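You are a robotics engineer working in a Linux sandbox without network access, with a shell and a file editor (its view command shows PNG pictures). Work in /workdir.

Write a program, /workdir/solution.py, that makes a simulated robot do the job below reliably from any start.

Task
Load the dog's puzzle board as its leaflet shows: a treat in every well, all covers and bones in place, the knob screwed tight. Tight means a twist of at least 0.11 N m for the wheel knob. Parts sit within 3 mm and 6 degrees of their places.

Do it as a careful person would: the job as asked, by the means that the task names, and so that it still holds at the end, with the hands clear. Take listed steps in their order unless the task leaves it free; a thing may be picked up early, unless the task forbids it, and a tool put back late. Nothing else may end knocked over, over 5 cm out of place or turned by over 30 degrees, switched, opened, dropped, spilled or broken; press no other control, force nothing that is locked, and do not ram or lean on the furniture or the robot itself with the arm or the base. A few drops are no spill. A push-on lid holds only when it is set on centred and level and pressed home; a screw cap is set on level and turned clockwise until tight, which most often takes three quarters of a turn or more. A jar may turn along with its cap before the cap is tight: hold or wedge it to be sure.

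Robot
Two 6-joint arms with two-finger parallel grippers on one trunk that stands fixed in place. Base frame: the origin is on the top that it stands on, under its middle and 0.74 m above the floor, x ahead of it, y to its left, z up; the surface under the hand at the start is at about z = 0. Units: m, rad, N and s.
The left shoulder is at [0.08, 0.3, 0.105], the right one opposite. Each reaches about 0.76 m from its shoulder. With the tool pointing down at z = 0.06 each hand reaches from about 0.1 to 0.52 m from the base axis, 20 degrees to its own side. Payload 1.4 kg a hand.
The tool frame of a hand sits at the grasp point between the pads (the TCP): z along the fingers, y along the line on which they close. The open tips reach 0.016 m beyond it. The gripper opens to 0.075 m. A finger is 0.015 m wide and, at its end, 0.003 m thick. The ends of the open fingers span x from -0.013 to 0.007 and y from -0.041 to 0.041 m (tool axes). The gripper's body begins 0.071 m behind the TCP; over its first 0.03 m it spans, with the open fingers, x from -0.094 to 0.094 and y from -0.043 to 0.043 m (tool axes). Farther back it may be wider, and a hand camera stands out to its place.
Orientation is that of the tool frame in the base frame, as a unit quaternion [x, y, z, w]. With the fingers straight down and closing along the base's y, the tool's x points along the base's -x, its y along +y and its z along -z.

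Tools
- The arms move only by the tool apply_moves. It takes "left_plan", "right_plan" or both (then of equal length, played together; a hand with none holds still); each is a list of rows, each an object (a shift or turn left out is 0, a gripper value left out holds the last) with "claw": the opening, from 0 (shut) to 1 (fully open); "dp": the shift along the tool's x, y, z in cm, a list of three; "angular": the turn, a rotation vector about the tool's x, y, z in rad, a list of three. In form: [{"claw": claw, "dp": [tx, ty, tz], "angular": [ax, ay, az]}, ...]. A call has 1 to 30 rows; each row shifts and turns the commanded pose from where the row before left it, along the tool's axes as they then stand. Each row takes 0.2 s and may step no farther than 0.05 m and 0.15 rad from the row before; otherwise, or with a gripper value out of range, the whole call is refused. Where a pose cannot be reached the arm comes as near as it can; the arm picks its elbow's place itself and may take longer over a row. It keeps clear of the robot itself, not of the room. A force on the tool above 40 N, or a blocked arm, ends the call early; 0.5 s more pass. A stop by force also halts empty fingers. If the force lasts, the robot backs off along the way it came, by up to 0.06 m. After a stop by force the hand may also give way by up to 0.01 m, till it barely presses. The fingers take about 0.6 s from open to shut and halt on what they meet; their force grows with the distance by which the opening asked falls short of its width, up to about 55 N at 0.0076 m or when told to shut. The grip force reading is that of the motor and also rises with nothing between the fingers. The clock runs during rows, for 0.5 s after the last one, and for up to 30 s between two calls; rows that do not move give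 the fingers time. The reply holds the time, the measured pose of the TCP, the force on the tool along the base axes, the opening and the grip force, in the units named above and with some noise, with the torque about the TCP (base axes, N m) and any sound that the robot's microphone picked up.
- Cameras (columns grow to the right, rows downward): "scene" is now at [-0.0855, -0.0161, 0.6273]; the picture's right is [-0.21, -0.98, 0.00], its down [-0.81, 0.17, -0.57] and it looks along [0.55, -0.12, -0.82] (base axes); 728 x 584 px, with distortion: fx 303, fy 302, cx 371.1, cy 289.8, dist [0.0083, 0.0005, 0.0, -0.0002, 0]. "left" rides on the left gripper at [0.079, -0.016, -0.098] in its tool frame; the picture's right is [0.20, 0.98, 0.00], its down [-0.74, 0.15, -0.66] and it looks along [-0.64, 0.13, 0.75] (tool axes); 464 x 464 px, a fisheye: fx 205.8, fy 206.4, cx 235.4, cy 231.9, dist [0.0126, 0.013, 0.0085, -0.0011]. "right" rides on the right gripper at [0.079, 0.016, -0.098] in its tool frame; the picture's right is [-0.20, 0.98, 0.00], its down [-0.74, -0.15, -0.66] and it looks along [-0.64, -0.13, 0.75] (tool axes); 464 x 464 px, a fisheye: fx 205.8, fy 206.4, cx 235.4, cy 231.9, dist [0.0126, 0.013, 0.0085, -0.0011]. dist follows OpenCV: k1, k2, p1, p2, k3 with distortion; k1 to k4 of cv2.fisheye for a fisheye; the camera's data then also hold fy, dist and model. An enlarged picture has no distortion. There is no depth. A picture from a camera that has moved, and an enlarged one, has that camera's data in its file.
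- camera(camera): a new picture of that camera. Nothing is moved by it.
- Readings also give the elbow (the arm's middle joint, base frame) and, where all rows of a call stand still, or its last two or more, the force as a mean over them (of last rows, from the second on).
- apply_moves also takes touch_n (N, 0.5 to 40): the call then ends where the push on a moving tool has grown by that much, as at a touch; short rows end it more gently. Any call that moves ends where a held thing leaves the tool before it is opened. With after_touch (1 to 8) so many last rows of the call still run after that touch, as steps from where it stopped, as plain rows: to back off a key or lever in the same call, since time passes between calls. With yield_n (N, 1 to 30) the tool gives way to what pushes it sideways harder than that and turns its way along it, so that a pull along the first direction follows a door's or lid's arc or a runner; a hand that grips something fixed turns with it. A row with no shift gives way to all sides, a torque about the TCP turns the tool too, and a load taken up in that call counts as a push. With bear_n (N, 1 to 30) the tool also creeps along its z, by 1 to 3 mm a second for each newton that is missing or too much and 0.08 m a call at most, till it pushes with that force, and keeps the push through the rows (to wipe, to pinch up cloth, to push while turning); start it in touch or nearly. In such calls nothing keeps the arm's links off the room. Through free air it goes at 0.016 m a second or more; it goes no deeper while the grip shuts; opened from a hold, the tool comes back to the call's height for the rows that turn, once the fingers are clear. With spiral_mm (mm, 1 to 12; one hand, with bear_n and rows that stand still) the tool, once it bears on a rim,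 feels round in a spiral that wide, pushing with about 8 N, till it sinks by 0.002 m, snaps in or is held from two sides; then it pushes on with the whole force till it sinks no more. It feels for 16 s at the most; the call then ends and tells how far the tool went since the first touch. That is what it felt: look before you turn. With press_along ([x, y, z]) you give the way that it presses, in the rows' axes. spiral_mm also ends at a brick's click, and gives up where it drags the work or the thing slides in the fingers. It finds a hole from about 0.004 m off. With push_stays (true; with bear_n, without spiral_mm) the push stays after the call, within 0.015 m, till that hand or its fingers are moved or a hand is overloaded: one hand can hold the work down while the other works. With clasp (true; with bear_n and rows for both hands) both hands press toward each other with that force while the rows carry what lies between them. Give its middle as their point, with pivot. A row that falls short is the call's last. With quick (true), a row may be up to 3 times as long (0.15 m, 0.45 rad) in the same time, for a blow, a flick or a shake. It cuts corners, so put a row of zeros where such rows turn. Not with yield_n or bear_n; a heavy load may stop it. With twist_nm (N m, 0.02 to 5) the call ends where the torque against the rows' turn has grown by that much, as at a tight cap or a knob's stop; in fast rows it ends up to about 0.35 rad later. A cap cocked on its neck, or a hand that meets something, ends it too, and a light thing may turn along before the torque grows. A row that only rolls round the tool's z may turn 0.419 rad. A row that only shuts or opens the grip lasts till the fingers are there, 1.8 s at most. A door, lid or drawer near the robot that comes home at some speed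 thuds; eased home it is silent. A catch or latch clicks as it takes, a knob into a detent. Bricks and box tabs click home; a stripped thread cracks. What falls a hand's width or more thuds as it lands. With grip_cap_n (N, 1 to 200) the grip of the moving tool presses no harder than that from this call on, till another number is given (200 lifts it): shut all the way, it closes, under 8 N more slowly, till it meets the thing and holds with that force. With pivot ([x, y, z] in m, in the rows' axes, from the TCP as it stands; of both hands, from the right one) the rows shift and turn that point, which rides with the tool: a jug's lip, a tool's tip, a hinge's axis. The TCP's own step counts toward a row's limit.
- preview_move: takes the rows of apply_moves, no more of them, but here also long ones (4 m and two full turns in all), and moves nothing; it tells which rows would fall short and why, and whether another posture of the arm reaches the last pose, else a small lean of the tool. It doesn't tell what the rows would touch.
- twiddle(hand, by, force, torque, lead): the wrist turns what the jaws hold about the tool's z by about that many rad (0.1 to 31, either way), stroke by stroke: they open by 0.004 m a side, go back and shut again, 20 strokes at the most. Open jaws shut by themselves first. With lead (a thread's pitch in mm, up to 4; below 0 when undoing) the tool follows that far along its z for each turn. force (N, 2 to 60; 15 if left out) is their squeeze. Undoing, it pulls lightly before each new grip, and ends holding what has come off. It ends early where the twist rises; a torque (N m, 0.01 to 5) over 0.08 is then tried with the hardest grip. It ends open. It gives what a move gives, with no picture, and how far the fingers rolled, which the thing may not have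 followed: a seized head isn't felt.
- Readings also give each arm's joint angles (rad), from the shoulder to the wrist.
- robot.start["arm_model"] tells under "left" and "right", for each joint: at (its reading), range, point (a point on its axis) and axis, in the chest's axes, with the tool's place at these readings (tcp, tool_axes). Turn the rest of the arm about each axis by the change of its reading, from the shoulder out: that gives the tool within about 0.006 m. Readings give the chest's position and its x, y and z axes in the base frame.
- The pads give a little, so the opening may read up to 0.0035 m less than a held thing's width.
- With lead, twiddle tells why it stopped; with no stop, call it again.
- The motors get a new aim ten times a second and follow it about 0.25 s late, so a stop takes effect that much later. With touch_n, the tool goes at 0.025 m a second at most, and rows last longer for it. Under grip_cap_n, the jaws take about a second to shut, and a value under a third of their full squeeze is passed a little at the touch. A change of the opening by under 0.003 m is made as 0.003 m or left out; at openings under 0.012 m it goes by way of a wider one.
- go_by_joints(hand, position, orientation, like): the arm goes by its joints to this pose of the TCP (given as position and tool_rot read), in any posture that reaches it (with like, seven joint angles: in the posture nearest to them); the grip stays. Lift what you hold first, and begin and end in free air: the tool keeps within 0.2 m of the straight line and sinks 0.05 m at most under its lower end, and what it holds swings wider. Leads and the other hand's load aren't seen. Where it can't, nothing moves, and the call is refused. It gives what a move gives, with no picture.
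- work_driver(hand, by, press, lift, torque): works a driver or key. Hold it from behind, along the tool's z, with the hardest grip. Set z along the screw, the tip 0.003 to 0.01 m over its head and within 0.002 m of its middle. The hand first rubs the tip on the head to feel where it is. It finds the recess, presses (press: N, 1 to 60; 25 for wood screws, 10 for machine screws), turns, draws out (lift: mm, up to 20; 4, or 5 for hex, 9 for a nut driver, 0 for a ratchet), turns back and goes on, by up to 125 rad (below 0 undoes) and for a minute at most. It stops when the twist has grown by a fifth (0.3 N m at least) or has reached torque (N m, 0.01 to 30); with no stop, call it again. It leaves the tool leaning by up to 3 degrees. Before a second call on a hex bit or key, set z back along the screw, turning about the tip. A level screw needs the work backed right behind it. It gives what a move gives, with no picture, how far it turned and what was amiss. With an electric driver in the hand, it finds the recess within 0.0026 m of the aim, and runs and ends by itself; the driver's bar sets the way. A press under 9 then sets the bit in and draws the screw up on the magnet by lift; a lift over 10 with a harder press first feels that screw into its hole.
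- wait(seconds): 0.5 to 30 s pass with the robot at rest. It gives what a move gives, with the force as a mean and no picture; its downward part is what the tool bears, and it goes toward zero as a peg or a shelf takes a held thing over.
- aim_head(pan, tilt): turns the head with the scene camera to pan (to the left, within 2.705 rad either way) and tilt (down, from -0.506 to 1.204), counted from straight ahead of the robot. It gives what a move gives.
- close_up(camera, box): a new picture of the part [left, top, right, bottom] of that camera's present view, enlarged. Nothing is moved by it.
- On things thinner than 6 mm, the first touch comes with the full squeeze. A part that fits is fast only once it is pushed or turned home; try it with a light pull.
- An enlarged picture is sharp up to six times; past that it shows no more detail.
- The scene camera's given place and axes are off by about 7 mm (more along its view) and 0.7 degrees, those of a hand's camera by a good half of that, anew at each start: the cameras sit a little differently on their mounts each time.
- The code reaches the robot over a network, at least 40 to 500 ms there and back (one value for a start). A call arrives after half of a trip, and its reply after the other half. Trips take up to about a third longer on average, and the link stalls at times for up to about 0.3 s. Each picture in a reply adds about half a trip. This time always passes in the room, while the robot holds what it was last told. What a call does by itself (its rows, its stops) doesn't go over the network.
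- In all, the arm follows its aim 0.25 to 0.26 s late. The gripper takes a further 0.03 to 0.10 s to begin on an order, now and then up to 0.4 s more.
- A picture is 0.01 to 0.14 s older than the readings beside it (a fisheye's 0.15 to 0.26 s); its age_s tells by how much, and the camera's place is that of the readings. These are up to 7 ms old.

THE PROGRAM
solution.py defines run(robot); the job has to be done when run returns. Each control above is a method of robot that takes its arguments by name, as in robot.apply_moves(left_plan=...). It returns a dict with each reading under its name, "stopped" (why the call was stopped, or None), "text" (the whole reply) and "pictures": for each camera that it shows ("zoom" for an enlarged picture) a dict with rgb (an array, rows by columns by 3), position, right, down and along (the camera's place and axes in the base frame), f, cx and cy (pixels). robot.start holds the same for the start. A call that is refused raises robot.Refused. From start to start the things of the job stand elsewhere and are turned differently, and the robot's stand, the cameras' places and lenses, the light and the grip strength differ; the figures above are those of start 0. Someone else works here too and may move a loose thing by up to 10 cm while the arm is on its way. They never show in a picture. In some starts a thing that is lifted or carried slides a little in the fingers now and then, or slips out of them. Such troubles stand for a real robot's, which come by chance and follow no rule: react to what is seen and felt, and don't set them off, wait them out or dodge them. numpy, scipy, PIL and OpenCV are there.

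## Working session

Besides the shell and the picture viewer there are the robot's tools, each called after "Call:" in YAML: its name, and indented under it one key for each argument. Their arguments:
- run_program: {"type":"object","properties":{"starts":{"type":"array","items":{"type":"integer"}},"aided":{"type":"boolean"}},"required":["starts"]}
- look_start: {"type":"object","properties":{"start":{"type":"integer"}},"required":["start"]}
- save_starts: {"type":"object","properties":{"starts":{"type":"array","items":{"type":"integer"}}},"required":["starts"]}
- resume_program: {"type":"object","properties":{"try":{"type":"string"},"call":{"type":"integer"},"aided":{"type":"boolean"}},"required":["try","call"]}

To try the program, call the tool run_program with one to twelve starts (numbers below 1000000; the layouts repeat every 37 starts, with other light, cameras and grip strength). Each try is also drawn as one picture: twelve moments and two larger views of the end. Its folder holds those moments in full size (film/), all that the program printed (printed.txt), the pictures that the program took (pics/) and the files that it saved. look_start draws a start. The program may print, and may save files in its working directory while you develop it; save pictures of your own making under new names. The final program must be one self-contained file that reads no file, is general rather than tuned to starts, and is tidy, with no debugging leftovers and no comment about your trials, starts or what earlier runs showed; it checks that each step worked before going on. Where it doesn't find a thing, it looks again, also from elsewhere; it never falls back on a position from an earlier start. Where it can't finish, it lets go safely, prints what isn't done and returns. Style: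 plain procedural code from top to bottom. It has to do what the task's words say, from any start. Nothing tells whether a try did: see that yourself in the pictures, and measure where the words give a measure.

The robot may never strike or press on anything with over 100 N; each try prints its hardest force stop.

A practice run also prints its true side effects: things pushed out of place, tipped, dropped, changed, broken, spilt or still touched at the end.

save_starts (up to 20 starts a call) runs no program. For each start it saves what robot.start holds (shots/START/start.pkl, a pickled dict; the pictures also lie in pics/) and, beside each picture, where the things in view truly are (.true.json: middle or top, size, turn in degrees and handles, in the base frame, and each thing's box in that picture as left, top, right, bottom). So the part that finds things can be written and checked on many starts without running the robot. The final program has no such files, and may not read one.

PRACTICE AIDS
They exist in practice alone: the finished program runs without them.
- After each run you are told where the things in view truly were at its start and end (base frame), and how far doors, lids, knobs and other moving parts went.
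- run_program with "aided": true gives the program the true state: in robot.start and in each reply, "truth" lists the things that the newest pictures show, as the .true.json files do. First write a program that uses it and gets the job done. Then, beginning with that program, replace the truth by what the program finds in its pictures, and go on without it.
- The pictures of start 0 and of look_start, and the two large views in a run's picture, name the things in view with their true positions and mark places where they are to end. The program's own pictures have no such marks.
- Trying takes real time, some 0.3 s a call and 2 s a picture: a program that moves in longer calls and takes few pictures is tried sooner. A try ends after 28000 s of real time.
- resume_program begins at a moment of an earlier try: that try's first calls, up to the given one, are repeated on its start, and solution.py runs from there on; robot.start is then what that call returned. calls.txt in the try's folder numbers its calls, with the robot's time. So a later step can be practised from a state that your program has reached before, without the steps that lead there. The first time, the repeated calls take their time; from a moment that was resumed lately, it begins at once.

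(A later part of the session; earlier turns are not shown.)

```bash
cd /workdir && cat src/a_base.py src/b_vision.py
```

```text
"""Loads the dog's puzzle board in the leaflet's order: treats, wheel, knob, cups, sliders, bones.

The head camera finds the board and the parts. Each arm learns the error of its own readings
by looking at the board. Every part is measured with the hand camera before it is gripped,
again in the fingers above its place, and once more after it has been let go.

Poses are 4 x 4 matrices, lengths are in m. The board's frame lies in the middle of its top,
x from the wheel to the sliders, y the way the sliders are pushed. A part's frame lies in the
middle of its underside.
"""
import cv2
import numpy as np
from scipy import ndimage
from scipy.optimize import least_squares
from scipy.spatial.transform import Rotation
import os, pickle, time  #DBG

MM = 0.001
DEG = np.pi / 180
HANDS = ('left', 'right')
SIDE = {'left': 1.0, 'right': -1.0}

# The board and the tray.
BOARD_HALF = np.array([165, 85]) * MM
BOARD_TOP = 33 * MM
POST = np.array([-92, 0]) * MM
POST_TOP = 34 * MM
RECESS = 7 * MM
RAIL_TOP = 3.4 * MM
WELL_RADIUS = 15 * MM
SPOKES = np.array([90, 210, 330]) * DEG
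WHEEL_WELLS = [POST + 38 * MM * np.array([np.cos(a), np.sin(a)]) for a in SPOKES]
SEATS = [np.array([8, y]) * MM for y in (42, -42)]
TRACKS = [68 * MM, 126 * MM]
SLIDER_WELLS = [np.array([x, 26 * MM]) for x in TRACKS]
WELLS = [(well, 14 * MM) for well in WHEEL_WELLS] + [(well, 21 * MM) for well in SEATS + SLIDER_WELLS]
TRACK_MOUTH = -27 * MM
TRACK_END = 26.5 * MM
KNOB_ON = 30.5 * MM
KNOB_HOME = 23 * MM
THREAD_PITCH = 1.25 * MM
TIGHT = 0.2
RIB_RADIUS = 47 * MM
RIB_WIDTH = 6 * MM
TRAY_HALF = np.array([100, 95]) * MM
TRAY_FLOOR = 4 * MM
TRAY_RIM = 10 * MM

# The parts. radius and height bound a part, and rough is how far its outline may stray. width is what
# the fingers hold, tip how far above its underside their ends then lie, and force their squeeze.
# period is the turn that leaves it the same (0: round).
PARTS = {
    'treat': dict(count=7, radius=11 * MM, height=12 * MM, rough=0.5 * MM, width=21.5 * MM, tip=4.5 * MM, force=6, period=0),
    'wheel': dict(count=1, radius=62 * MM, height=22 * MM, rough=0.3 * MM, width=26 * MM, tip=9 * MM, force=25, period=2 * np.pi),
    'knob': dict(count=1, radius=16 * MM, height=21 * MM, rough=0.5 * MM, width=31 * MM, tip=4 * MM, force=20, period=0),
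    'cup': dict(count=2, radius=22 * MM, height=41 * MM, rough=0.2 * MM, width=40 * MM, tip=18 * MM, force=12, period=0),
    'slider': dict(count=2, radius=30 * MM, height=27 * MM, rough=0.25 * MM, width=16 * MM, tip=14 * MM, force=20, period=np.pi),
    'bone': dict(count=2, radius=28 * MM, height=22 * MM, rough=0.25 * MM, width=50 * MM, tip=11.5 * MM, force=20, period=np.pi),
}
SORTS = tuple(PARTS)

# How a part may lie when it has fallen over: turned about its z and then tipped about y by these degrees.
# It is pinched across y at this point of its own frame, where it has this width, in mm.
FALLS = {
    'treat on its side': (0, 90, (0, 0, 7), 21.5),
    'knob on its side': (0, 90, (0, 0, 8), 31),
    'knob on its head': (0, 180, (0, 0, 7), 31),
    'cup on its side': (0, 98, (0, 0, 19), 41),
    'cup on its head': (0, 180, (0, 0, 8), 43),
    'slider on its side': (0, 121, (0, 0, 3), 45.5),
    'slider on its end': (90, 127, (0, 0, 3), 40),
    'bone on its side': (0, 90, (0, 0, 11), 50),
    'bone on its end': (90, 90, (0, 14, 11), 39),
}

# The share of a part's outline that has to fit a picture, that leaves little doubt, and that can't be bettered.
GOOD_FIT = 0.5
CLOSE_FIT = 0.7
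FULL_FIT = 0.85

# The arms.
FOOT = {hand: np.array([0.06, 0.3 * SIDE[hand], 0.105]) for hand in HANDS}
JOINT_LOW = np.array([-2.5, -1.535, 0.55, -1.535, -1.535, -2.059])
JOINT_HIGH = np.array([2.5, 2.059, 3.054, 1.535, 1.535, 2.059])
PARKED = np.array([0.0, -0.6, 1.3, 1.0, 0.0, 0.0])
RAISED = np.array([0.0, 0.0, 1.3, 1.4, 0.0, 0.0])
DRAWN_IN = np.array([0.0, 1.7, 1.44])
WRIST_TO_TCP = np.array([44, 0, 166.3]) * MM
FINGER_END = 16 * MM
FULL_OPENING = 75 * MM

# A finger's sections in mm: z, from x, to x, thickness.
FINGER = ((16, -7, 6, 3), (8, -13, 7, 4), (0, -19, 7, 5), (-10, -26, 8, 6), (-20, -33, 8, 8), (-45, -52, 8, 18))

# The balls that the robot keeps off its own body, in mm: x, y, z in the tool's frame, and radius.
HAND_BALLS = np.array([(x, side * y, z, radius) for side in (-1, 1) for x, y, z, radius in (
    (-6, 38, -8, 26), (-48, 43, -35, 22), (-79, 52, -73, 25), (-79, 0, -73, 25), (0, 60, -62, 18),
    (86, 12, -121, 25), (-42, 0, -165, 38), (-52, 53, -235, 43))])

# The part of the table that is searched and mapped.
MAP_X, MAP_Y, MAP_CELL = (0.0, 0.75), (-0.8, 0.8), 5 * MM


class Unfinished(Exception):
    """The job can't be taken any further."""


def log(*words):  #DBG
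    with open('log.txt', 'a') as f, np.printoptions(suppress=True, linewidth=250):  #DBG
        print(*[np.round(w, 2) if isinstance(w, (np.ndarray, float)) else w for w in words], file=f)  #DBG
def keep(S, tag, pic, **more):  #DBG
    raw = dict(pic['raw']); raw['rgb'] = cv2.imencode('.jpg', raw['rgb'], [cv2.IMWRITE_JPEG_QUALITY, 97, cv2.IMWRITE_JPEG_SAMPLING_FACTOR, cv2.IMWRITE_JPEG_SAMPLING_FACTOR_444])[1]  #DBG
    with open('kept.pkl', 'ab') as f: pickle.dump(dict(tag=tag, raw=raw, gains=pic['gains'], pose=pic['pose'], board_pose=pic.get('board_pose'), near_fingers=pic.get('near_fingers'), hand=pic.get('hand'), opening=pic.get('opening'), tool=pic.get('tool'), n=pic['n'], time=S['now']['time_s'], **more), f)  #DBG
    log('        [', tag, pic['n'], ']') if tag in ('held', 'check', 'near', 'spot') and more.get('fit', 1) < 0.65 else None  #DBG
def versus(S, kind, T):  #DBG
    things = [t for t in S['now'].get('truth', []) if t['name'].endswith(kind.split()[0])]  #DBG
    if not things: return np.r_[T[:3, 3] / MM, yaw_of(T) / DEG].round(1)  #DBG
    t = min(things, key=lambda t: distance(T[:2, 3], t['centre']))  #DBG
    z = BOARD_TOP if kind == 'board' else t['foot_top_z'][0]  #DBG
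    return 'vs ' + str(np.r_[(T[:3, 3] - [*t['centre'][:2], z]) / MM, wrap(yaw_of(T) - t['yaw'] * DEG, PARTS.get(kind, {'period': 2 * np.pi})['period']) / DEG].round(1).tolist())  #DBG
def resumed(S):  #DBG
    import zlib, base64; old = pickle.loads(zlib.decompress(base64.b64decode(RESUME))); old.pop('places', None); S.update(old)  #DBG
    for part in S['parts']:  #DBG
        if part['place']: part['place'] = next(p for p in S['places'] if p['name'] == part['place']['name'])  #DBG
        if part['place'] and part['kind'] == 'knob': S['tight'] = True  #DBG
RESUME = None  #DBG
def checkpoint(S, name):  #DBG
    n = S['calls'] + S['pics'] + 1; log(name, 'time', S['now']['time_s'], 'call', n)  #DBG
    state = {k: v for k, v in S.items() if k not in ('robot', 'now', 'lenses')}  #DBG
    state['now'] = {k: v for k, v in S['now'].items() if k != 'pictures'}  #DBG
    state['lenses'] = {k: {**v, 'rgb': np.broadcast_to(np.uint8(0), v['rgb'].shape)} for k, v in S['lenses'].items()}  #DBG
    import zlib; os.makedirs('states', exist_ok=True); open(f'states/{n}', 'wb').write(zlib.compress(pickle.dumps(state)))  #DBG
#DBG
#DBG
# ---------------------------------------------------------------- geometry

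def rx(a):
    c, s = np.cos(a), np.sin(a)
    return np.array([[1, 0, 0], [0, c, -s], [0, s, c]])


def ry(a):
    c, s = np.cos(a), np.sin(a)
    return np.array([[c, 0, s], [0, 1, 0], [-s, 0, c]])


def rz(a):
    c, s = np.cos(a), np.sin(a)
    return np.array([[c, -s, 0], [s, c, 0], [0, 0, 1]])


def pose(rotation, position):
    T = np.eye(4)
    T[:3, :3] = rotation
    T[:3, 3] = position
    return T


def shift(x, y, z):
    return pose(np.eye(3), [x, y, z])


def raised(T, height):
    return shift(0, 0, height) @ T


def upright(xy, z, yaw=0.0):
    return pose(rz(yaw), [xy[0], xy[1], z])


def turned(T, angle):
    return T @ upright((0, 0), 0, angle)


def inv(T):
    return pose(T[:3, :3].T, -T[:3, :3].T @ T[:3, 3])


def apply(T, points):
    return points @ T[:3, :3].T + T[:3, 3]


def spread_out(poses, points):
    """The same points at each of many poses."""
    return points @ np.swapaxes(poses[:, :3, :3], 1, 2) + poses[:, None, :3, 3]


def local(T, xy):
    """Level places in the frame of an upright pose."""
    return (xy - T[:2, 3]) @ T[:2, :2]


def twist(v):
    """The pose of a shift v[:3] and a rotation vector v[3:]."""
    return pose(cv2.Rodrigues(np.array(v[3:], float))[0], v[:3])


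def untwist(T):
    return np.r_[T[:3, 3], Rotation.from_matrix(T[:3, :3]).as_rotvec()]


def yaw_of(T):
    return np.arctan2(T[1, 0] - T[0, 1], T[0, 0] + T[1, 1])


def lean_of(T):
    return np.arccos(np.clip(T[2, 2], -1, 1))


def wrap(angle, period=2 * np.pi):
    return (angle + period / 2) % period - period / 2 if period else 0.0


def apart(A, B):
    """The level distance between two poses."""
    return float(np.hypot(*(A[:2, 3] - B[:2, 3])))


def distance(xy, centre):
    return np.hypot(xy[..., 0] - centre[0], xy[..., 1] - centre[1])


def ramp(value, zero, one):
    return np.clip((value - zero) / (one - zero), 0, 1)


def ring(radius, z=0.0, centre=(0.0, 0.0), count=48):
    a = np.arange(count) * 2 * np.pi / count
    return np.c_[centre[0] + radius * np.cos(a), centre[1] + radius * np.sin(a), np.full(count, z)]


def box(x, y, z):
    return np.array([[a, b, c] for a in x for b in y for c in z], float)


# ---------------------------------------------------------------- arm model

def links(hand, q, flaws=np.zeros(7)):
    """The joints as (point, axis) and the tool's pose. flaws: small tilts and link length errors."""
    R = rx(flaws[0]) @ ry(flaws[1]) @ rz(q[0])
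    p = FOOT[hand] + R @ [0.02, 0, 0]
    joints = [(FOOT[hand], R[:, 2]), (p, R[:, 1])]
    R = R @ rx(flaws[2]) @ ry(q[1])
    p = p + R @ [0, 0, 0.264 + flaws[3]]
    joints.append((p, R[:, 1]))
    R = R @ rx(flaws[4]) @ ry(q[2])
    p = p + R @ [-0.06, 0, 0.245 + flaws[5]]
    joints.append((p, R[:, 1]))
    R = R @ ry(q[3])
    p = p + R @ [0, 0, 0.074]
    joints.append((p, R[:, 0]))
    R = R @ rx(q[4]) @ ry(flaws[6]) @ rz(q[5])
    joints.append((p, R[:, 2]))
    return joints, pose(R, p + R @ WRIST_TO_TCP)


def forward(hand, q):
    return links(hand, q)[1]


def backward(hand, T):
    """The joint angles of one or many tool poses, elbow up; out of reach gives a straight elbow."""
    R = T[..., :3, :3]
    x, y, z = np.moveaxis(T[..., :3, 3] - R @ WRIST_TO_TCP - FOOT[hand], -1, 0)
    swing = np.arctan2(y, x)
    c, s = np.cos(swing), np.sin(swing)
    beside = c[..., None] * R[..., 1, :] - s[..., None] * R[..., 0, :]
    pitch = np.arctan2(c * R[..., 0, 2] + s * R[..., 1, 2], R[..., 2, 2]) % (2 * np.pi)
    r = np.hypot(x, y) - 0.02 - 0.074 * np.sin(pitch)
    z = z - 0.074 * np.cos(pitch)
    upper, fore = 0.264, np.hypot(0.06, 0.245)
    bend = np.arccos(np.clip((r * r + z * z - upper ** 2 - fore ** 2) / (2 * upper * fore), -1, 1))
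    shoulder = np.arctan2(r, z) - np.arctan2(fore * np.sin(bend), upper + fore * np.cos(bend))
    elbow = bend + np.arctan2(0.06, 0.245)
    return np.stack([swing, shoulder, elbow, pitch - shoulder - elbow,
                     -np.arcsin(np.clip(beside[..., 2], -1, 1)), np.arctan2(beside[..., 0], beside[..., 1])], -1)


def joint_room(q):
    """How far the tightest joint is from its end."""
    return np.minimum(q - JOINT_LOW, JOINT_HIGH - q).min(-1)


# An arm's errors: 6 joint offsets, 4 joint compliances, 7 flaws, 6 for the camera's mount.
ERRORS_MEAN = np.r_[np.zeros(6), np.array([0.02, 0.09, 0.7, 0.7]) * DEG, 0, -0.012, np.zeros(11)]
ERRORS_SPREAD = np.r_[np.array([1.5, 1.0, 1.0, 3, 3, 3]) * DEG, np.array([0.03, 0.06, 0.25, 0.2]) * DEG,
                      0.005, 0.007, 0.004, 0.001, 0.003, 0.0015, 0.003, [0.005] * 3, [0.5 * DEG] * 3]


def loads(hand, q):
    """The torque of the arm's weight on the four joints that bend under it."""
    joints, tool = links(hand, q)
    p = [point for point, _ in joints]
    masses = np.array([1.2, 1.0, 0.85, 0.7])
    centres = np.array([(p[1] + p[2]) / 2, (p[2] + p[3]) / 2, 0.25 * p[3] + 0.75 * p[4],
                        apply(tool, np.array([-0.03, 0, -0.09]))])
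    torques = []
    for k, (point, axis) in enumerate(joints[1:5]):
        arm = masses[k:] @ (centres[k:] - point)
        torques.append(9.8 * (arm[0] * axis[1] - arm[1] * axis[0]))
    return np.array(torques)


def true_tool(hand, errors, q, load=None):
    """Where the tool truly is when the joints read q."""
    bent = q + errors[:6]
    bent[1:5] += errors[6:10] * (loads(hand, q) if load is None else load)
    return links(hand, bent, errors[10:17])[1]


def mount(hand, errors):
    """The hand camera's pose in the tool's frame."""
    s = SIDE[hand]
    along, right = np.array([-0.6427, 0.1336 * s, 0.7544]), np.array([0.2029 * s, 0.9792, 0])
    axes = Rotation.from_matrix(np.c_[right, np.cross(along, right), along]).as_matrix()
    return pose(axes, [0.0785, -0.016 * s, -0.098]) @ twist(errors[17:])


def joints_for(S, hand, T, rounds=3):
    """The joint readings at which the tool truly has the pose T."""
    errors = S['errors'][hand]
    wanted = backward(hand, T)
    q = wanted - errors[:6]
    for _ in range(rounds):
        if q[2] < JOINT_LOW[2] - 0.15:
            break
        q = q + wanted - backward(hand, true_tool(hand, errors, q))
    return q


# ---------------------------------------------------------------- pictures

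def develop(raw, gains, camera_pose, fingers=()):
    """A picture with its colour cast taken out, its hue and saturation, its camera's pose, and where fingers show."""
    pic = {key: raw[key] for key in ('f', 'fy', 'cx', 'cy', 'dist', 'model') if key in raw}
    if 'dist' in raw:
        pic['cx'], pic['cy'] = raw['cx'] - 0.5, raw['cy'] - 0.45
    rgb = raw['rgb'].astype(np.float32) * np.float32(gains)
    soft = cv2.GaussianBlur(rgb, (0, 0), 1.0) + 1
    red, green, blue = np.moveaxis(soft, 2, 0)
    value = soft.max(2)
    pic.update(rgb=cv2.GaussianBlur(rgb, (0, 0), 0.6), soft=soft, value=value, pose=camera_pose,
               hue=(green - blue) / np.maximum(red - blue, 2), sat=1 - soft.min(2) / value,
               warm=(red > green) & (red > blue))
    pic['finger'] = (((pic['sat'] < 0.33) & (value < 85)) | (value < 22)) & (shadow(pic, fingers) > 0)
    pic['near_fingers'] = fingers  #DBG
    pic['raw'] = raw  #DBG
    pic['gains'] = gains  #DBG
    return pic


def given_pose(raw):
    axes = Rotation.from_matrix(np.c_[raw['right'], raw['down'], raw['along']]).as_matrix()
    return pose(axes, raw['position'])


def project(pic, points):
    """The pixels of points that are given in the camera's frame."""
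    x, y, z = points[..., 0], points[..., 1], points[..., 2]
    if pic.get('model') == 'fisheye':
        r = np.hypot(x, y) + 1e-12
        angle = np.arctan2(r, z)
        scale = angle * np.polyval([*pic['dist'][::-1], 1], angle * angle) / r
    else:
        scale = 1 / np.maximum(z, 1e-3)
        if 'dist' in pic:
            r2 = np.minimum((x * x + y * y) * scale * scale, 9)
            scale = scale * (1 + r2 * (pic['dist'][0] + r2 * pic['dist'][1]))
< truncated lines 369-631 >
...P_X, ys=MAP_Y):
    """An image laid on the level plane at height z, 0 where out of view, and the cells' places."""
    x, y = np.meshgrid(np.arange(*xs, cell), np.arange(*ys, cell), indexing='ij')
    uv = pixels(pic, np.dstack([x, y, np.full(x.shape, z)]))
    return sample(image, uv) * in_view(pic, uv, 1), np.dstack([x, y])


def spot_slab(pic, evidence, half, z):
    """The pose, up to a half turn, of the rectangle at height z that stands out best in an image."""
    cell = 5 * MM
    top, places = from_above(pic, evidence, z, cell)
    grid = np.dstack(np.meshgrid(*[np.arange(-42, 43) * cell] * 2, indexing='ij'))
    best = (-np.inf, None)
    for yaw in np.arange(0, 180, 3) * DEG:
        beyond = (abs(grid @ rz(yaw)[:2, :2]) - half).max(2)
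        inside, around = beyond < 0, (beyond > 0) & (beyond < 0.02)
        score = cv2.filter2D(top, -1, np.float32(inside / inside.sum() - around / around.sum()),
                             borderType=cv2.BORDER_CONSTANT)
        k = np.unravel_index(score.argmax(), score.shape)
        if score[k] > best[0]:
            best = (score[k], upright(places[k], z, yaw))
    return best[1]


def shadow(pic, solids):
    """An image that is 1 where convex solids, given as points in the base frame, show."""
    image = np.zeros(pic['value'].shape, np.float32)
    for points in solids:
        seen = apply(inv(pic['pose']), points)
        if seen[:, 2].min() > 0.02:
            cv2.fillConvexPoly(image, cv2.convexHull(np.int32(np.round(project(pic, seen)))), 1.0)
    return cv2.dilate(image, np.ones((5, 5)))


# ---------------------------------------------------------------- parts in a picture

def turned_solid(*profile, centre=(0, 0)):
    return np.vstack([ring(r * MM, z * MM, np.array(centre) * MM) for r, z in profile])


def bevelled_plate(x, y, z):
    return np.vstack([box((-x, x), (1 - y, y - 1), (1, z - 1)), box((1 - x, x - 1), (-y, y), (1, z - 1)),
                      box((1 - x, x - 1), (1 - y, y - 1), (0, z))]) * MM


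# Each part as a union of convex solids; of the wheel only its bright upper face counts.
SOLIDS = {
    'treat': [turned_solid((10.4, 0), (10.85, 1.5), (10.85, 9.7), (8.5, 12))],
    'wheel': [turned_solid((62, 5.7))],
    'knob': [turned_solid((15.9, 0), (15.9, 13), (13, 18.5), (6, 20.6))],
    'cup': [turned_solid((22.1, 0), (22.1, 7.1), (18.15, 35.1), (13.5, 41))],
    'slider': [bevelled_plate(20, 22.9, 5.6), turned_solid((7.9, 5), (7.9, 23), (6.2, 27))],
    'bone': [turned_solid((10.1, 0), (10.5, 1), (10.5, 19.9), (8.6, 22), centre=(x, y))
             for x in (-9, 9) for y in (-15.2, 15.2)] + [box((-8.7, 8.7), (-15, 15), (0, 20.5)) * MM],
}
WHEEL_HUB = turned_solid((14, 6), (14, 23))

# Outlines within a part: the wheel's hole and the dark dot on a cup.
HOLES = {'wheel': ring(14 * MM, 5.7 * MM, (0, -38 * MM)), 'cup': ring(2.4 * MM, 40.4 * MM)}

# What an edge of a glossy part counts for where a highlight hides its colour.
GLOSS = 0.1


def add_falls():
    """Lists each way of lying fallen as a kind of its own, whose frame lies on the table under the pinch."""
    for kind, (turn, tip, pinch, width) in FALLS.items():
        R = ry(tip * DEG) @ rz(turn * DEG)
        lie = pose(R, -R @ pinch * MM)
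        points = apply(lie, np.vstack(SOLIDS[sort_of(kind)]))
        lie = raised(lie, -points[:, 2].min())
        SOLIDS[kind] = [apply(lie, solid) for solid in SOLIDS[sort_of(kind)]]
        PARTS[kind] = dict(PARTS[sort_of(kind)], radius=distance(points, (0, 0)).max(), height=np.ptp(points[:, 2]), lie=lie,
                           rough=0.5 * MM, width=width * MM, tip=-points[:, 2].min() - 6 * MM, period=0 if tip == 180 else 2 * np.pi)


add_falls()


def flatten(T, points):
    seen = apply(T, points)
    return seen[:, :2] / np.maximum(seen[:, 2:], 0.01)


def within(corners, spots, margin):
    """Which spots lie inside a convex polygon whose corners run as those of cv2.convexHull do."""
    sides = np.roll(corners, -1, 0) - corners
    sides /= np.hypot(*sides.T)[:, None] + 1e-12
    toward = spots[:, None] - corners[None]
    return (sides[:, 0] * toward[..., 1] - sides[:, 1] * toward[..., 0]).min(1) > margin


def part_outline(pic, kind, T):
    """Points on a part's silhouette at the pose T, their pixels and their outward normals."""
    def hull(solid):
        return solid[cv2.convexHull(np.float32(flatten(T, solid)), returnPoints=False)[:, 0]]

    def walk(corners):
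        closed = np.vstack([corners, corners[:1]])
        lengths = np.r_[0, np.cumsum(np.hypot(*np.diff(flatten(T, closed), axis=0).T))]
        at = np.arange(0, lengths[-1], PARTS[kind]['radius'] / 22 / np.linalg.norm(T[:3, 3]))
        k = np.searchsorted(lengths, at, 'right') - 1
        sides = closed[k + 1] - closed[k]
        return closed[k] + sides * ((at - lengths[k]) / (lengths[k + 1] - lengths[k]))[:, None], sides

    if apply(T, np.vstack(SOLIDS[kind]))[:, 2].min() < 0.02:
        return np.zeros((0, 3)), np.zeros((0, 2)), np.zeros((0, 2))
    hulls = [hull(solid) for solid in SOLIDS[kind]]
    pieces = []
    for corners in hulls:
        points, sides = walk(corners)
        for other in hulls:
            if other is not corners:
                keep = ~within(flatten(T, other), flatten(T, points), -0.002)
                points, sides = points[keep], sides[keep]
        pieces.append((points, sides))
    if kind in HOLES and inv(T)[2, 3] > PARTS[kind]['height'] + 0.3 * np.linalg.norm(T[:3, 3]):
        points, sides = walk(hull(HOLES[kind]))
        keep = ~within(flatten(T, hull(WHEEL_HUB)), flatten(T, points), -0.002) | (kind != 'wheel')
        pieces.append((points[keep], -sides[keep]))
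    points, sides = (np.vstack(part) for part in zip(*pieces))
    uv = project(pic, apply(T, points))
    along = project(pic, apply(T, points + 0.01 * sides)) - uv
    normals = np.c_[along[:, 1], -along[:, 0]] / (np.hypot(*along.T)[:, None] + 1e-12)
    if 'board_pose' in pic:
        camera = inv(pic['board_pose']) @ pic['pose']
        keep = ~behind_board(camera[:3, 3], apply(camera @ T, points))
        keep |= sample(colour(pic, kind), (uv + normals)[:, None])[:, 0] > 0.7
        points, uv, normals = points[keep], uv[keep], normals[keep]
    return points, uv, normals


def part_edges(pic, kind, T, reach):
    """Looks for a part's silhouette within reach pixels of where the pose T puts it."""
    points, uv, normals = part_outline(pic, kind, T)
    shown = in_view(pic, uv)
    shown &= sample(pic['finger'], uv[:, None] + np.array([-2, 0, 3])[:, None] * normals[:, None]).max(1) < 0.5
    points, uv, normals = points[shown], uv[shown], normals[shown]
    if not len(points):
        return points, uv, normals, 0
    offsets, places = across(uv, normals, reach)
    rgb = sample(pic['rgb'], places).mean(2)
    contrast = np.linalg.norm(rgb[:, 7:-3] - rgb[:, 3:-7], axis=2)
    own = sample(outline_colour(pic, kind), places[:, :, 1])
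    finger = sample(pic['finger'], places[:, :, 1])
    if sort_of(kind) == 'bone':
        sat = sample(pic['sat'], places).mean(2)
        weight = ramp(sat[:, 10:] - sat[:, :-10], 0.02, 0.1) * ramp(sat[:, :-10], 0.5, 0.4) * ramp(sat[:, 10:], 0.3, 0.42)
    else:
        weight = np.maximum(own[:, :-10] - own[:, 10:], 0)
    if sort_of(kind) in ('cup', 'knob'):
        weight = np.maximum(weight, GLOSS)
    weight = weight * (1 - finger[:, 10:]) * (1 - finger[:, :-10])
    offset, good = strongest(offsets, contrast, weight, reach, 2.5)
    return points[good], (uv + offset[:, None] * normals)[good], normals[good], len(points)


def hole_turn(pic, T):
    """The turn that brings the hole of the wheel at T (in the camera) to where the picture shows it."""
    middle = HOLES['wheel'].mean(0)
    turns = np.array([upright((0, 0), 0, yaw) for yaw in np.arange(0, 360, 1.5) * DEG])
    score = 0
    for size, weight in ((0.5, 0.4), (0.85, 0.6), (1.15, -0.6)):
        uv = project(pic, spread_out(T @ turns, middle + size * (HOLES['wheel'] - middle)))
        score = score + weight * (sample((1 - colour(pic, 'wheel')) * ~pic['finger'], uv) * in_view(pic, uv)).mean(1)
    return turns[score.argmax() if score.max() > max(0.35, score[0] + 0.08) else 0]


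def fit_part(pic, kind, guesses, spread, pivot=np.eye(4), slack=6 * MM):
    """A part's pose in the base frame and the share of its outline that fits.

    Of the guessed poses, each shifted in the picture by up to slack, the best is refined."""
    guesses = [inv(pic['pose']) @ guess for guess in guesses]
    per_m = pic['f'] / np.linalg.norm(guesses[0][:3, 3])
    step = max(1.0, min(slack, PARTS[kind]['radius']) / 8 * per_m)
    steps = np.arange(-slack * per_m, slack * per_m + 1e-6, step)
    shifts = box(steps, steps, [0])[:, :2]
    own = cv2.GaussianBlur(colour(pic, kind), (0, 0), 0.6 * step)
    free = cv2.erode(np.float32(~pic['finger']), np.ones((5, 5)))
    best, T, prior = -np.inf, guesses[0], guesses[0]
    for guess in guesses:
        points, uv, normals = part_outline(pic, kind, guess)
        if len(points) < 8:
            continue
        inner, outer = (uv[None, ::2] + shifts[:, None] + side * 1.5 * step * normals[::2] for side in (-1, 1))
        scores = ((sample(own, inner) - sample(own, outer)) * sample(free, outer) * in_view(pic, outer)).mean(1)
        if scores.max() > best:
            du, dv = shifts[scores.argmax()] / pic['f']
            best, prior = scores.max(), guess
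            T = pose(guess[:3, :3], apply(twist([0, 0, 0, -dv, du, 0]), guess[:3, 3]))

    def edges(pic, T, reach):
        return part_edges(pic, kind, T, reach)

    reaches = [max(2.0, k * step) for k in (3, 2, 1.3)] + [1.6 + 1.5 * PARTS[kind]['rough'] * per_m] * 2
    T, fitting, wanted = align([pic], edges, T, prior, spread, pivot, reaches)
    if kind == 'wheel':
        turn = hole_turn(pic, T)
        T, fitting, wanted = align([pic], edges, T @ turn, prior @ turn, spread, inv(turn) @ pivot, reaches[2:])
    whole = len(part_outline(pic, kind, T)[0])
    return pic['pose'] @ T, fitting / max(wanted, 0.4 * whole, 20)


def fit_standing(pic, kind, xy, z):
    """The pose of a part that stands level near xy on a surface at height z, and how well it fits.

    Only a bevel tells the top of a bone or knob from its underside, so a fallen one is tried both ways round."""
    shape = PARTS[kind]
    spread = np.array([0.03, 0.03, 1.5 * MM, 0.3 * DEG, 0.3 * DEG, 15 * DEG if shape['period'] else 1e-3])
    guesses = [upright(xy, z, yaw) for yaw in np.arange(0, shape['period'] or 0.1, 12 * DEG)]
    T, _ = fit_part(pic, kind, guesses, spread, slack=max(8 * MM, 0.5 * shape['height']))
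    turns = [0, np.pi] if kind in ('bone on its side', 'bone on its end', 'knob on its side') else [0]
    ways = [upright(on_level(pic, T[:3, 3], z), z, yaw_of(T) + turn) for turn in turns]
    return max((fit_part(pic, kind, [way], spread, slack=2 * MM) for way in ways), key=lambda found: found[1])


def fit_askew(pic, kind, guesses, T, fit):
    """Tries guessed poses, leaning every way, against a pose T and its fit. Gives the clearly better pair."""
    shape = PARTS[kind]
    leans = [np.eye(4)] + [twist([0, 0, 9 * DEG * shape['radius'], *axis]) for axis in ring(9 * DEG, count=6)]
    spread = np.array([0.02, 0.02, 5 * MM, 8 * DEG, 8 * DEG, 15 * DEG if shape['period'] else 1e-3])
    best = (T, fit)
    for lean in leans if fit < FULL_FIT else []:
        other = fit_part(pic, kind, [guess @ lean for guess in guesses], spread, slack=8 * MM)
        if other[1] > max(best[1], fit + 0.15, CLOSE_FIT):
            best = other
    return best


def nearest_stance(sort, T):
    """The kind, and the pose in that kind's frame, that leans least when a part has the pose T."""
    ways = [(kind, turned(T, turn) @ inv(PARTS[kind].get('lie', np.eye(4)))) for kind in PARTS if sort_of(kind) == sort
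            for turn in np.arange(0, 359 * DEG, PARTS[sort]['period'] or 5 * DEG)]
    return min(ways, key=lambda way: lean_of(way[1]))


def fit_tumbled(pic, sort, xy, z):
    """The kind and pose of a part that lies any way round near xy on a surface at height z, and how well it fits."""
    shape = PARTS[sort]
    middle = shift(0, 0, (0.2 if sort in ('wheel', 'slider') else 0.5) * shape['height'])
    points = apply(inv(middle), np.vstack(SOLIDS[sort]))
    turns = Rotation.random(1200 if sort in ('slider', 'bone') else 400, 0).as_matrix()
    turns = turns[turns[:, 2, 2] > {'wheel': 0.7, 'bone': -0.1, 'treat': -0.1}.get(sort, -1)]
    guesses = np.array([pose(R, [*xy, z - 3 * MM - (points @ R[2]).min()]) @ inv(middle) for R in turns])
    spread = np.array([8 * MM, 8 * MM, 8 * MM, 12 * DEG, 12 * DEG, 12 * DEG if shape['period'] else 1e-3])
    found = sorted((fit_part(pic, sort, batch, spread, middle, 12 * MM) for batch in np.array_split(guesses, 25)),
                   key=lambda found: -found[1])
    found = [fit_part(pic, sort, [T], spread, middle, 8 * MM) for T, _ in found[:6]]
    return max(((*nearest_stance(sort, T), fit) for T, fit in found), key=lambda way: way[2] - 0.15 * lean_of(way[1]))


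def hollow(pic, T):
    """Whether the dark threaded hole shows in the upper face of a knob that stands at the pose T."""
    core, face = (sample(pic['value'], pixels(pic, apply(T, ring(radius, PARTS['knob']['height'] - 1 * MM)))[None])
                  for radius in (2 * MM, 9 * MM))
    return np.percentile(core, 30) < 0.68 * np.percentile(face, 40)


def covers(pic, kind, T, neighbours):
    """Whether a kind's colour fills the outline of such a part at the pose T and ends there.

    neighbours: the solids of the parts around it, which are left out of account."""
    per_m = pic['f'] / np.linalg.norm(T[:3, 3] - pic['pose'][:3, 3])
    outside = (ndimage.distance_transform_edt(shadow(pic, [apply(T, solid) for solid in SOLIDS[kind]]) == 0)) / per_m
    free = (shadow(pic, [aside + solid for solid in neighbours for aside in ring(2 * MM, count=4)]) == 0) & ~pic['finger']
    own = (colour(pic, kind) > 0.5) & free
    spill = own & (outside > max(1.5 * MM - 2 / per_m, 0)) & (outside < 4 * MM)
    return (own & (outside == 0)).sum() > 0.45 * (free & (outside == 0)).sum() and spill.sum() < 3 * (MM * per_m) ** 2


def spot_parts(pic, kind, z, xs=MAP_X, ys=MAP_Y):
    """Scores and places of blobs with the colour and size of a part that stands at height z."""
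    part = PARTS[kind]
    cell = max(2 * MM, part['radius'] / 10)
    level = z + part['height'] * {'wheel': 0.2, 'slider': 0.25, 'bone': 0.9}.get(kind, 0.5)
    top, places = from_above(pic, colour(pic, kind), level, cell, xs, ys)
    r = np.hypot(*np.meshgrid(*[np.arange(-21, 22) * cell / part['radius']] * 2))
    core, rim = r < 0.8, (r > 1.35) & (r < 1.9)
    score = cv2.filter2D(top, -1, np.float32(core / core.sum() - 1.3 * rim / rim.sum()))
    score = cv2.GaussianBlur(score, (0, 0), 1.0)
    peaks = (score > 0.2) & (score == ndimage.maximum_filter(score, int(2.4 * part['radius'] / cell) | 1))
    return list(zip(score[peaks], places[peaks]))
```

```bash
cd /workdir && cat src/e_task.py | sed -n 1,360p
```

```text
# ---------------------------------------------------------------- planning

TILTS = np.array([0, 8, -8, 16, -16, 23, -23, 29, -29, 35, -35]) * DEG
STEEP_TILTS = np.array([25, -25, 33, -33, 40, -40, 46, -46]) * DEG
TURN_STEP = 10 * DEG
TURNS = np.arange(36) * TURN_STEP
LOOK = 45 * MM
FINGER_GAP = 7 * MM
PAD = np.array([-1 * MM, 0, FINGER_END - 4 * MM])


def places():
    """Where the parts go, in the leaflet's order and the board's frame.

    A part is lined up to within play at lift over release, lowered to release, and takes its way to rest."""
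    def place(kind, name, xy, z, play, hover=3 * MM, rest=None):
        release = upright(xy, z)
        rest = release if rest is None else rest
        way = list(np.linspace(release, rest, int(np.linalg.norm(rest - release) / (2 * MM)) + 1))
        return dict(kind=kind, name=name, release=release, way=way, rest=rest, lift=hover - z, play=play)

    found = [place('treat', f'treat {k + 1}', well, (0 if k < 3 else -RECESS) - 1 * MM, 1.2 * MM,
                   rest=upright(well, -depth)) for k, (well, depth) in enumerate(WELLS)]
    found.append(place('wheel', 'wheel', POST, 0.0, 0.35 * MM, POST_TOP + 2.5 * MM))
    found.append(place('knob', 'knob', POST, KNOB_ON, 0.4 * MM, POST_TOP + 2.5 * MM, upright(POST, KNOB_HOME)))
    found += [place('cup', f'cup {k + 1}', seat, -RECESS, 0.35 * MM) for k, seat in enumerate(SEATS)]
    found += [place('slider', f'slider {k + 1}', (x, TRACK_MOUTH), -RECESS, 0.45 * MM, rest=upright((x, TRACK_END), -RECESS))
              for k, x in enumerate(TRACKS)]
    found += [place('bone', f'bone {k + 1}', (x, TRACK_MOUTH), -RECESS, 0.6 * MM) for k, x in enumerate(TRACKS)]
    return found


def grips(kind):
    """The tool's poses in a part's frame with which it may be gripped, by tilt and by turn."""
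    table = np.zeros((len(TILTS), len(TURNS), 4, 4))
    for i, tilt in enumerate(TILTS):
        height = PARTS[kind]['tip'] + 4 * MM * np.cos(tilt) + 7 * MM * abs(np.sin(tilt))
        for k, turn in enumerate(TURNS):
            R = rz(turn) @ ry(np.pi - tilt)
            pad = [0, -15 * MM * np.sin(turn) if kind == 'bone' else 0, height]
            table[i, k] = pose(R, pad - R @ PAD)
    return table


GRIPS = {kind: grips(kind) for kind in PARTS}


def grip_width(kind, grip):
    """What the fingers hold; a bone is taken end to end or across the two lobes at one end."""
    return 39 * MM if kind == 'bone' and abs(grip[0, 1]) > 0.7 else PARTS[kind]['width']


def like_turns(kind):
    """The turns, in steps, that leave a part the same."""
    return np.arange(0, len(TURNS), max(round(PARTS[kind]['period'] / TURN_STEP), 1))


def clearing(kind):
    """How far the fingers rise from their grip on a part until they are clear of it."""
    return PARTS[kind]['height'] - PARTS[kind]['tip'] + 4 * MM


def grip_strain(S, hand, part, T, gap=FINGER_GAP, rise=0.0):
    """The strain of each grip on a part at the pose T, by tilt and by turn."""
    kind = part['kind']
    cost = strain(S, hand, (T @ GRIPS[kind]).reshape(-1, 4, 4), PARTS[kind]['width'] + 2 * gap,
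                  max(rise, clearing(kind)), part)
    cost = cost.reshape(len(TILTS), len(TURNS))
    if kind == 'bone':
        cost += np.where(abs(np.sin(2 * TURNS)) > 0.01, np.inf, 1.5 * abs(np.sin(TURNS)))
    if kind in FALLS and PARTS[kind]['period']:
        cost += np.where(abs(np.sin(TURNS)) > 0.01, np.inf, 0)
    return cost


def place_strain(S, hand, part, place):
    """The strain of each grip at a place, with all that has to be done there.

    A slider is best held across its track, where it has little play: that way it can't swing in the fingers."""
    cost = grip_strain(S, hand, part, S['board'] @ place['release'], 3 * MM, place['lift'])
    if part['kind'] == 'slider':
        cost = np.maximum(cost, grip_strain(S, hand, part, S['board'] @ place['rest'], 3 * MM)) + 2 * np.cos(TURNS) ** 2
    if part['kind'] == 'knob':
        cost = np.max([np.roll(cost, k, 1) for k in range(7)], 0)
    return cost


def best_grip(kind, taking, giving):
    """The least strain of a carry between two poses with these strains, and the grip that has it."""
    total = taking + np.min([np.roll(giving, -k, 1) for k in like_turns(kind)], 0) + (TILTS[:, None] / (14 * DEG)) ** 2
    i, k = np.unravel_index(total.argmin(), total.shape)
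    return total[i, k], GRIPS[kind][i, k]


def free_spots(S, part):
    """Level, empty places where a part can be set down for a while, those amid the arms first."""
    shape = PARTS[part['kind']]
    if sort_of(part['kind']) == 'treat':
        xy = apply(S['board'], box(np.arange(-145, 150, 10), np.arange(-65, 66, 13), [0]) * MM)[:, :2]
        z, room = BOARD_TOP, shape['radius'] + 3 * MM
    else:
        xy = box(np.arange(0.15, 0.5, 0.02), np.arange(-0.44, 0.45, 0.02), [0])[:, :2]
        z, room = 0.0, shape['radius'] + (35 * MM if part['kind'] in FALLS else 20 * MM)
    around = xy[:, None] + np.vstack([ring(r, count=16) for r in np.linspace(0, room, 4)])[:, :2]
    free = (abs(skyline(S, around, 0.0, part) - z) < 0.5 * MM).all(1)
    free &= sample(S['clutter'], ((around - [MAP_X[0], MAP_Y[0]]) / MAP_CELL)[..., ::-1]).max(1) < 0
    xy = xy[free]
    spots = []
    for k in np.argsort(distance(xy, (0.2, 0.0))):
        if len(spots) < 12 and all(distance(xy[k], T[:2, 3]) > (0.03 if z else 0.07) for T in spots):
            spots.append(upright(xy[k], z))
    return spots


def tippings(hand, kind, grip):
    """For each steep tilt, the tool's pose over a spot when a fallen part in this grip is let go, and its price.

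    The part should then be near its next stance and fall little. One that is on its head goes onto its side first."""
    held = inv(grip)
    points, extra = hand_points(hand, PARTS[kind]['width'])
    tools, prices = [], []
    for tilt in STEEP_TILTS:
        R = ry(np.pi - tilt)
        touching = -((apply(held, np.vstack(SOLIDS[kind])) - PAD) @ R[2]).min()
        height = max(touching, (extra - (points - PAD) @ R[2]).max())
        lean = lean_of(R @ (held @ PARTS[kind]['lie'])[:3, :3]) - (0 if PARTS[kind]['period'] else np.pi / 2)
        tools.append(pose(R, [0, 0, height + 2.5 * MM] - R @ PAD))
        prices.append((lean / (12 * DEG)) ** 2 + ((height - touching) / (8 * MM)) ** 2)
    return np.array(tools), np.array(prices)


def plan(S, part, place):
    """The strain, hand and grip of the best way to a place, and the spot of a stop on the way if it needs one.

    For a fallen part it is the best way to right it."""
    kind = part['kind']
    taking = {hand: grip_strain(S, hand, part, part['pose']) for hand in HANDS}
    if kind in FALLS:
        giving = np.array([[tippings(HANDS[0], kind, grip)[1].min() for grip in row] for row in GRIPS[kind]])
        costs = np.array([taking[hand] + giving + (TILTS[:, None] / (30 * DEG)) ** 2 for hand in HANDS])
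        side, i, k = np.unravel_index(costs.argmin(), costs.shape)
        return costs[side, i, k], GRIPS[kind][i, k], HANDS[side], None
    giving = {hand: place_strain(S, hand, part, place) for hand in HANDS}
    best = min(((*best_grip(kind, taking[hand], giving[hand]), hand, None) for hand in HANDS), key=lambda way: way[0])
    stop_price = 3.0 + 3.0 * part.get('stops', 0)
    for spot in free_spots(S, part) if best[0] > stop_price else []:
        tables = None
        for k in range(0, round(PARTS[kind]['period'] / TURN_STEP) or 1, 3):
            if tables is None or kind == 'bone':
                there = {hand: grip_strain(S, hand, part, turned(spot, TURNS[k])) for hand in HANDS}
                tables = there
            else:
                there = {hand: np.roll(tables[hand], -k, 1) for hand in HANDS}
            onward = min(best_grip(kind, there[hand], giving[hand])[0] for hand in HANDS)
            for hand in HANDS:
                cost, grip = best_grip(kind, taking[hand], there[hand])
                if cost + onward + stop_price < best[0]:
                    best = (cost + onward + stop_price, grip, hand, turned(spot, TURNS[k]))
    return best


def choose(S, place):
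    """The loose part to take next, with its plan: one that lies on the place first, then one that has strayed."""
    loose = loose_ones(S, place['kind'])
    if not loose:
        raise Unfinished(f'no loose {place["kind"]} was found')
    strayed = [part for part in loose if part['pose'][2, 3] > TRAY_RIM or part['kind'] in FALLS]
    there = [part for part in loose if near(S, part, place)]
    for group in [there] if there else [strayed, loose[:3], loose]:
        ways = [(*plan(S, part, place), part) for part in group]
        cost, grip, hand, spot, part = min(ways, key=lambda way: way[0], default=[np.inf] * 5)
        if np.isfinite(cost):
            log('  plan', part['kind'], hand, cost, 'tilt', (np.pi - lean_of(grip)) / DEG, 'turn', np.arctan2(-grip[0, 1], grip[1, 1]) / DEG, 'from', part['pose'][:3, 3] / MM, 'via', spot is not None and spot[:3, 3] / MM)  #DBG
            return part, hand, grip, spot
    raise Unfinished(f'the {place["kind"]} is out of reach')


def best_turn(S, hand, part, poses):
    """Of the turns that leave the held part the same, the one that suits the hand best at these poses; or None."""
    turns = TURNS[like_turns(part['kind'])]
    opening = part['width'] + 6 * MM
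    cost = np.max([strain(S, hand, np.array([turned(T, turn) @ part['grip'] for turn in turns]), opening,
                          clearing(part['kind']), part, 0.4)
                   for T in poses], 0)
    cost = cost + 0.02 * np.array([abs(wrap(yaw_of(poses[0]) + turn - yaw_of(part['pose']))) for turn in turns])
    return turns[cost.argmin()] if np.isfinite(cost.min()) else None


# ---------------------------------------------------------------- picking up and setting down

def withdraw(S, hand, rise):
    """Lifts the tool straight up by rise, and on to the height from which it looks."""
    tool = tool_now(S, hand)
    path = [joints_for(S, hand, raised(tool, share * rise)) for share in (0.15, 0.4, 0.7, 1.0)]
    path = list(np.clip(path, JOINT_LOW, JOINT_HIGH))
    follow(S, hand, path + list(np.linspace(path[-1], above(S, hand, tool, LOOK), 3)[1:]))


def find_again(S, hand, part):
    """Measures a loose part from above. Tells whether it still lies about where it was last seen."""
    kind, expected = part['kind'], part['pose']
    found = identify(S, hand, sort_of(kind), expected[:2, 3], max(expected[2, 3], 0)) if kind in FALLS else None
    if found is None:
        found = next(iter(loose_parts(S, hand, photograph(S, hand), sort_of(kind), expected[:2, 3], 1, 0.13)), None)
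    if found is None:
        forget(S, part)
        return False
    part['kind'] = found['kind']
    part['pose'] = same_way(part['kind'], found['pose'], expected)
    if (part['kind'] != kind or apart(part['pose'], expected) > 15 * MM
            or abs(wrap(yaw_of(part['pose']) - yaw_of(expected))) > 10 * DEG):
        log('   MOVED', kind, (part['pose'][:3, 3] - expected[:3, 3]) / MM)  #DBG
        survey(S, part)
        return False
    return True


def take_hold(S, hand, part, grip):
    """Measures a part from close by and grips it. Tells whether it is held; if not, the hand has drawn back."""
    kind, seen = part['kind'], part['pose']
    part['width'] = grip_width(kind, grip)
    straight(S, hand, raised(seen @ grip, clearing(kind)), opening=part['width'] + 2 * FINGER_GAP)
    zoom = photograph(S, hand, envelope(kind, seen, 8 * MM))
    spread = np.array([0.01, 0.01, 1 * MM, 0.2 * DEG, 0.2 * DEG, 10 * DEG if PARTS[kind]['period'] else 1e-3])
    T, fit = fit_part(zoom, kind, [seen], spread, slack=5 * MM)
    log('    near look', fit, (T[:3, 3] - seen[:3, 3]) / MM, versus(S, kind, T)); keep(S, 'near', zoom, kind=kind, T=T, fit=fit)  #DBG
    if fit > GOOD_FIT:
        settle(S, hand, T @ grip, 1 * MM, 3)
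        miss = untwist(inv(T @ grip) @ tool_now(S, hand))
        if np.hypot(*miss[:2]) < 3 * MM and abs(miss[2]) < 5 * MM:
            width = jaws(S, hand, 0, PARTS[kind]['force'])
            log('    gripped', width / MM, S['now'][hand + '_gripper_force'])  #DBG
            if abs(width - part['width'] + 1 * MM) < 4.5 * MM:
                centred = inv(tool_now(S, hand)) @ T
                centred[1, 3] = 0
                part['grip'] = inv(centred)
                S['held'] = part
                return holding(S, hand)
            jaws(S, hand, part['width'] + 2 * FINGER_GAP)
    log('   NO GRIP', kind)  #DBG
    S['shunned'][hand].append(seen @ grip)
    withdraw(S, hand, clearing(kind))
    return False


def holding(S, hand):
    """Whether the part is still in the fingers; one that has slipped out is no longer known."""
    part = S['held']
    if part is None:
        return False
    part['pose'] = tool_now(S, hand) @ inv(part['grip'])
    if S['now'][hand + '_grip_width'] > 0.6 * part['width']:
        return True
    log('   LOST', part['kind'], S['now'][hand + '_grip_width'], part['pose'][:3, 3] / MM)  #DBG
    S['held'] = None
    forget(S, part)
    return False


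def measure_held(S, hand, zoom, least=0.0):
    """Finds how the part sits in the fingers, where it may have slid, swung and spun.

    Unless the outline fits all round, a swing of less than least is put down to the picture."""
    part = S['held']
    kind, tool, grip = part['kind'], tool_now(S, hand), part['grip']
    prior = tool @ inv(grip)
    pivot = upright(apply(grip, PAD), apply(grip, PAD)[2], np.arctan2(-grip[0, 1], grip[1, 1]))
    spin = 3 * DEG if PARTS[kind]['period'] else 0.01 * DEG
    T, fit = fit_part(zoom, kind, [prior], np.array([1.5 * MM, 1.5 * MM, 0.5 * MM, 0.4 * DEG, 1 * DEG, spin]), pivot, 3 * MM)
    if fit < FULL_FIT:
        spread = np.array([2 * MM, 1 * MM, 2 * MM, 2.5 * DEG, 6 * DEG, spin])
        guesses = [prior @ pivot @ twist(jolt) @ inv(pivot) for jolt in S['dice'].normal(0, spread, (50, 6))]
        other = max((fit_part(zoom, kind, [guess], spread, pivot, 5 * MM) for guess in guesses), key=lambda found: found[1])
        log('      held search', fit, other[1])  #DBG
        if other[1] > fit + 0.1:
            T, fit = other
    log('      held', fit, untwist(inv(prior @ pivot) @ T @ pivot) / np.repeat([MM, DEG], 3)); keep(S, 'held', zoom, kind=kind, T=T, fit=fit, prior=prior)  #DBG
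    believed = fit > FULL_FIT or fit > GOOD_FIT and lean_of(inv(prior) @ T) >= least
    part['pose'] = T if believed else prior
    part['grip'] = inv(part['pose']) @ tool


def let_go(S, hand, gap=3 * MM):
    """Opens the fingers a little and lifts them clear."""
    part = S['held']
    part['pose'] = tool_now(S, hand) @ inv(part['grip'])
    S['held'] = None
    jaws(S, hand, part['width'] + 2 * gap)
    withdraw(S, hand, clearing(part['kind']))


def lower_to(S, hand, tool):
    """Lowers the hand to a pose. Tells whether it got there with the part still in its fingers."""
    if holding(S, hand):
        settle(S, hand, tool, 2 * MM, 2)
    return holding(S, hand) and np.linalg.norm((tool_now(S, hand) - tool)[:3, 3]) < 8 * MM


def set_down(S, hand, spot):
    """Sets the held part down on a free spot. Tells whether the hand is then empty."""
    part = S['held']
    turn = best_turn(S, hand, part, [spot])
    if turn is not None:
        spot = turned(spot, turn)
        travel(S, hand, above(S, hand, spot @ part['grip'], 25 * MM))
        if holding(S, hand):
            measure_held(S, hand, photograph(S, hand, envelope(part['kind'], part['pose'], 10 * MM)))
        if lower_to(S, hand, spot @ part['grip']):
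            let_go(S, hand, 5 * MM)
            part['pose'] = upright(part['pose'][:2, 3], spot[2, 3], yaw_of(part['pose']))
            part['stops'] = part.get('stops', 0) + 1
    return S['held'] is None


def stand_up(S, hand):
    """Tips the fallen part in the fingers toward upright, low over a free spot, and lets it go there."""
    part = S['held']
    kind = part['kind']
    overs, prices = tippings(hand, kind, part['grip'])
    tools = np.reshape([turned(spot, yaw) @ overs for spot in free_spots(S, part) for yaw in TURNS[::3]], (-1, 4, 4))
    costs = np.resize(prices, len(tools)) + strain(S, hand, tools, part['width'] + 2 * FINGER_GAP, clearing(kind), part)
    if np.isfinite(costs).any():
        tool = tools[costs.argmin()]
        log('   stand up', kind, costs.min(), 'at', tool[:3, 3] / MM, 'lean', lean_of(tool @ inv(part['grip']) @ PARTS[kind]['lie']) / DEG, 'tilt', 180 - lean_of(tool) / DEG)  #DBG
        travel(S, hand, above(S, hand, tool, 30 * MM))
        if lower_to(S, hand, tool):
            let_go(S, hand, FINGER_GAP)
            forget(S, part)


def put_aside(S, hand):
    """Frees the hand by setting what it holds on any free spot or, failing that, on what lies under it."""
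    if holding(S, hand):
        part = S['held']
        if not any(set_down(S, hand, turned(spot, yaw)) for spot in free_spots(S, part) for yaw in TURNS[::9]):
            below = skyline(S, part['pose'][None, :2, 3], PARTS[part['kind']]['radius'], part)[0]
            straight(S, hand, raised(tool_now(S, hand), below - part['pose'][2, 3]))
            let_go(S, hand)
            forget(S, part)


# ---------------------------------------------------------------- fitting a part in

def sight(S, hand, target, least=0.0):
    """Measures board and held part in one view. Gives the board's pose and how the part lies against target in it."""
    part = S['held']
    both = np.vstack([envelope(part['kind'], T, 8 * MM) for T in (part['pose'], S['board'] @ target)])
    pics = [photograph(S, hand), photograph(S, hand, both)]
    board = board_from_hand(S, pics, target)
    if board is None:
        return None, None
    pics[1]['board_pose'] = board
    measure_held(S, hand, pics[1], least)
    miss = untwist(inv(board @ target) @ part['pose'])
    log('     miss', miss / np.repeat([MM, DEG], 3))  #DBG
    return board, miss


def line_up(S, hand, over, play):
    """Brings the held part to a pose in the board's frame. Gives the board's pose as last seen, or None."""
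```

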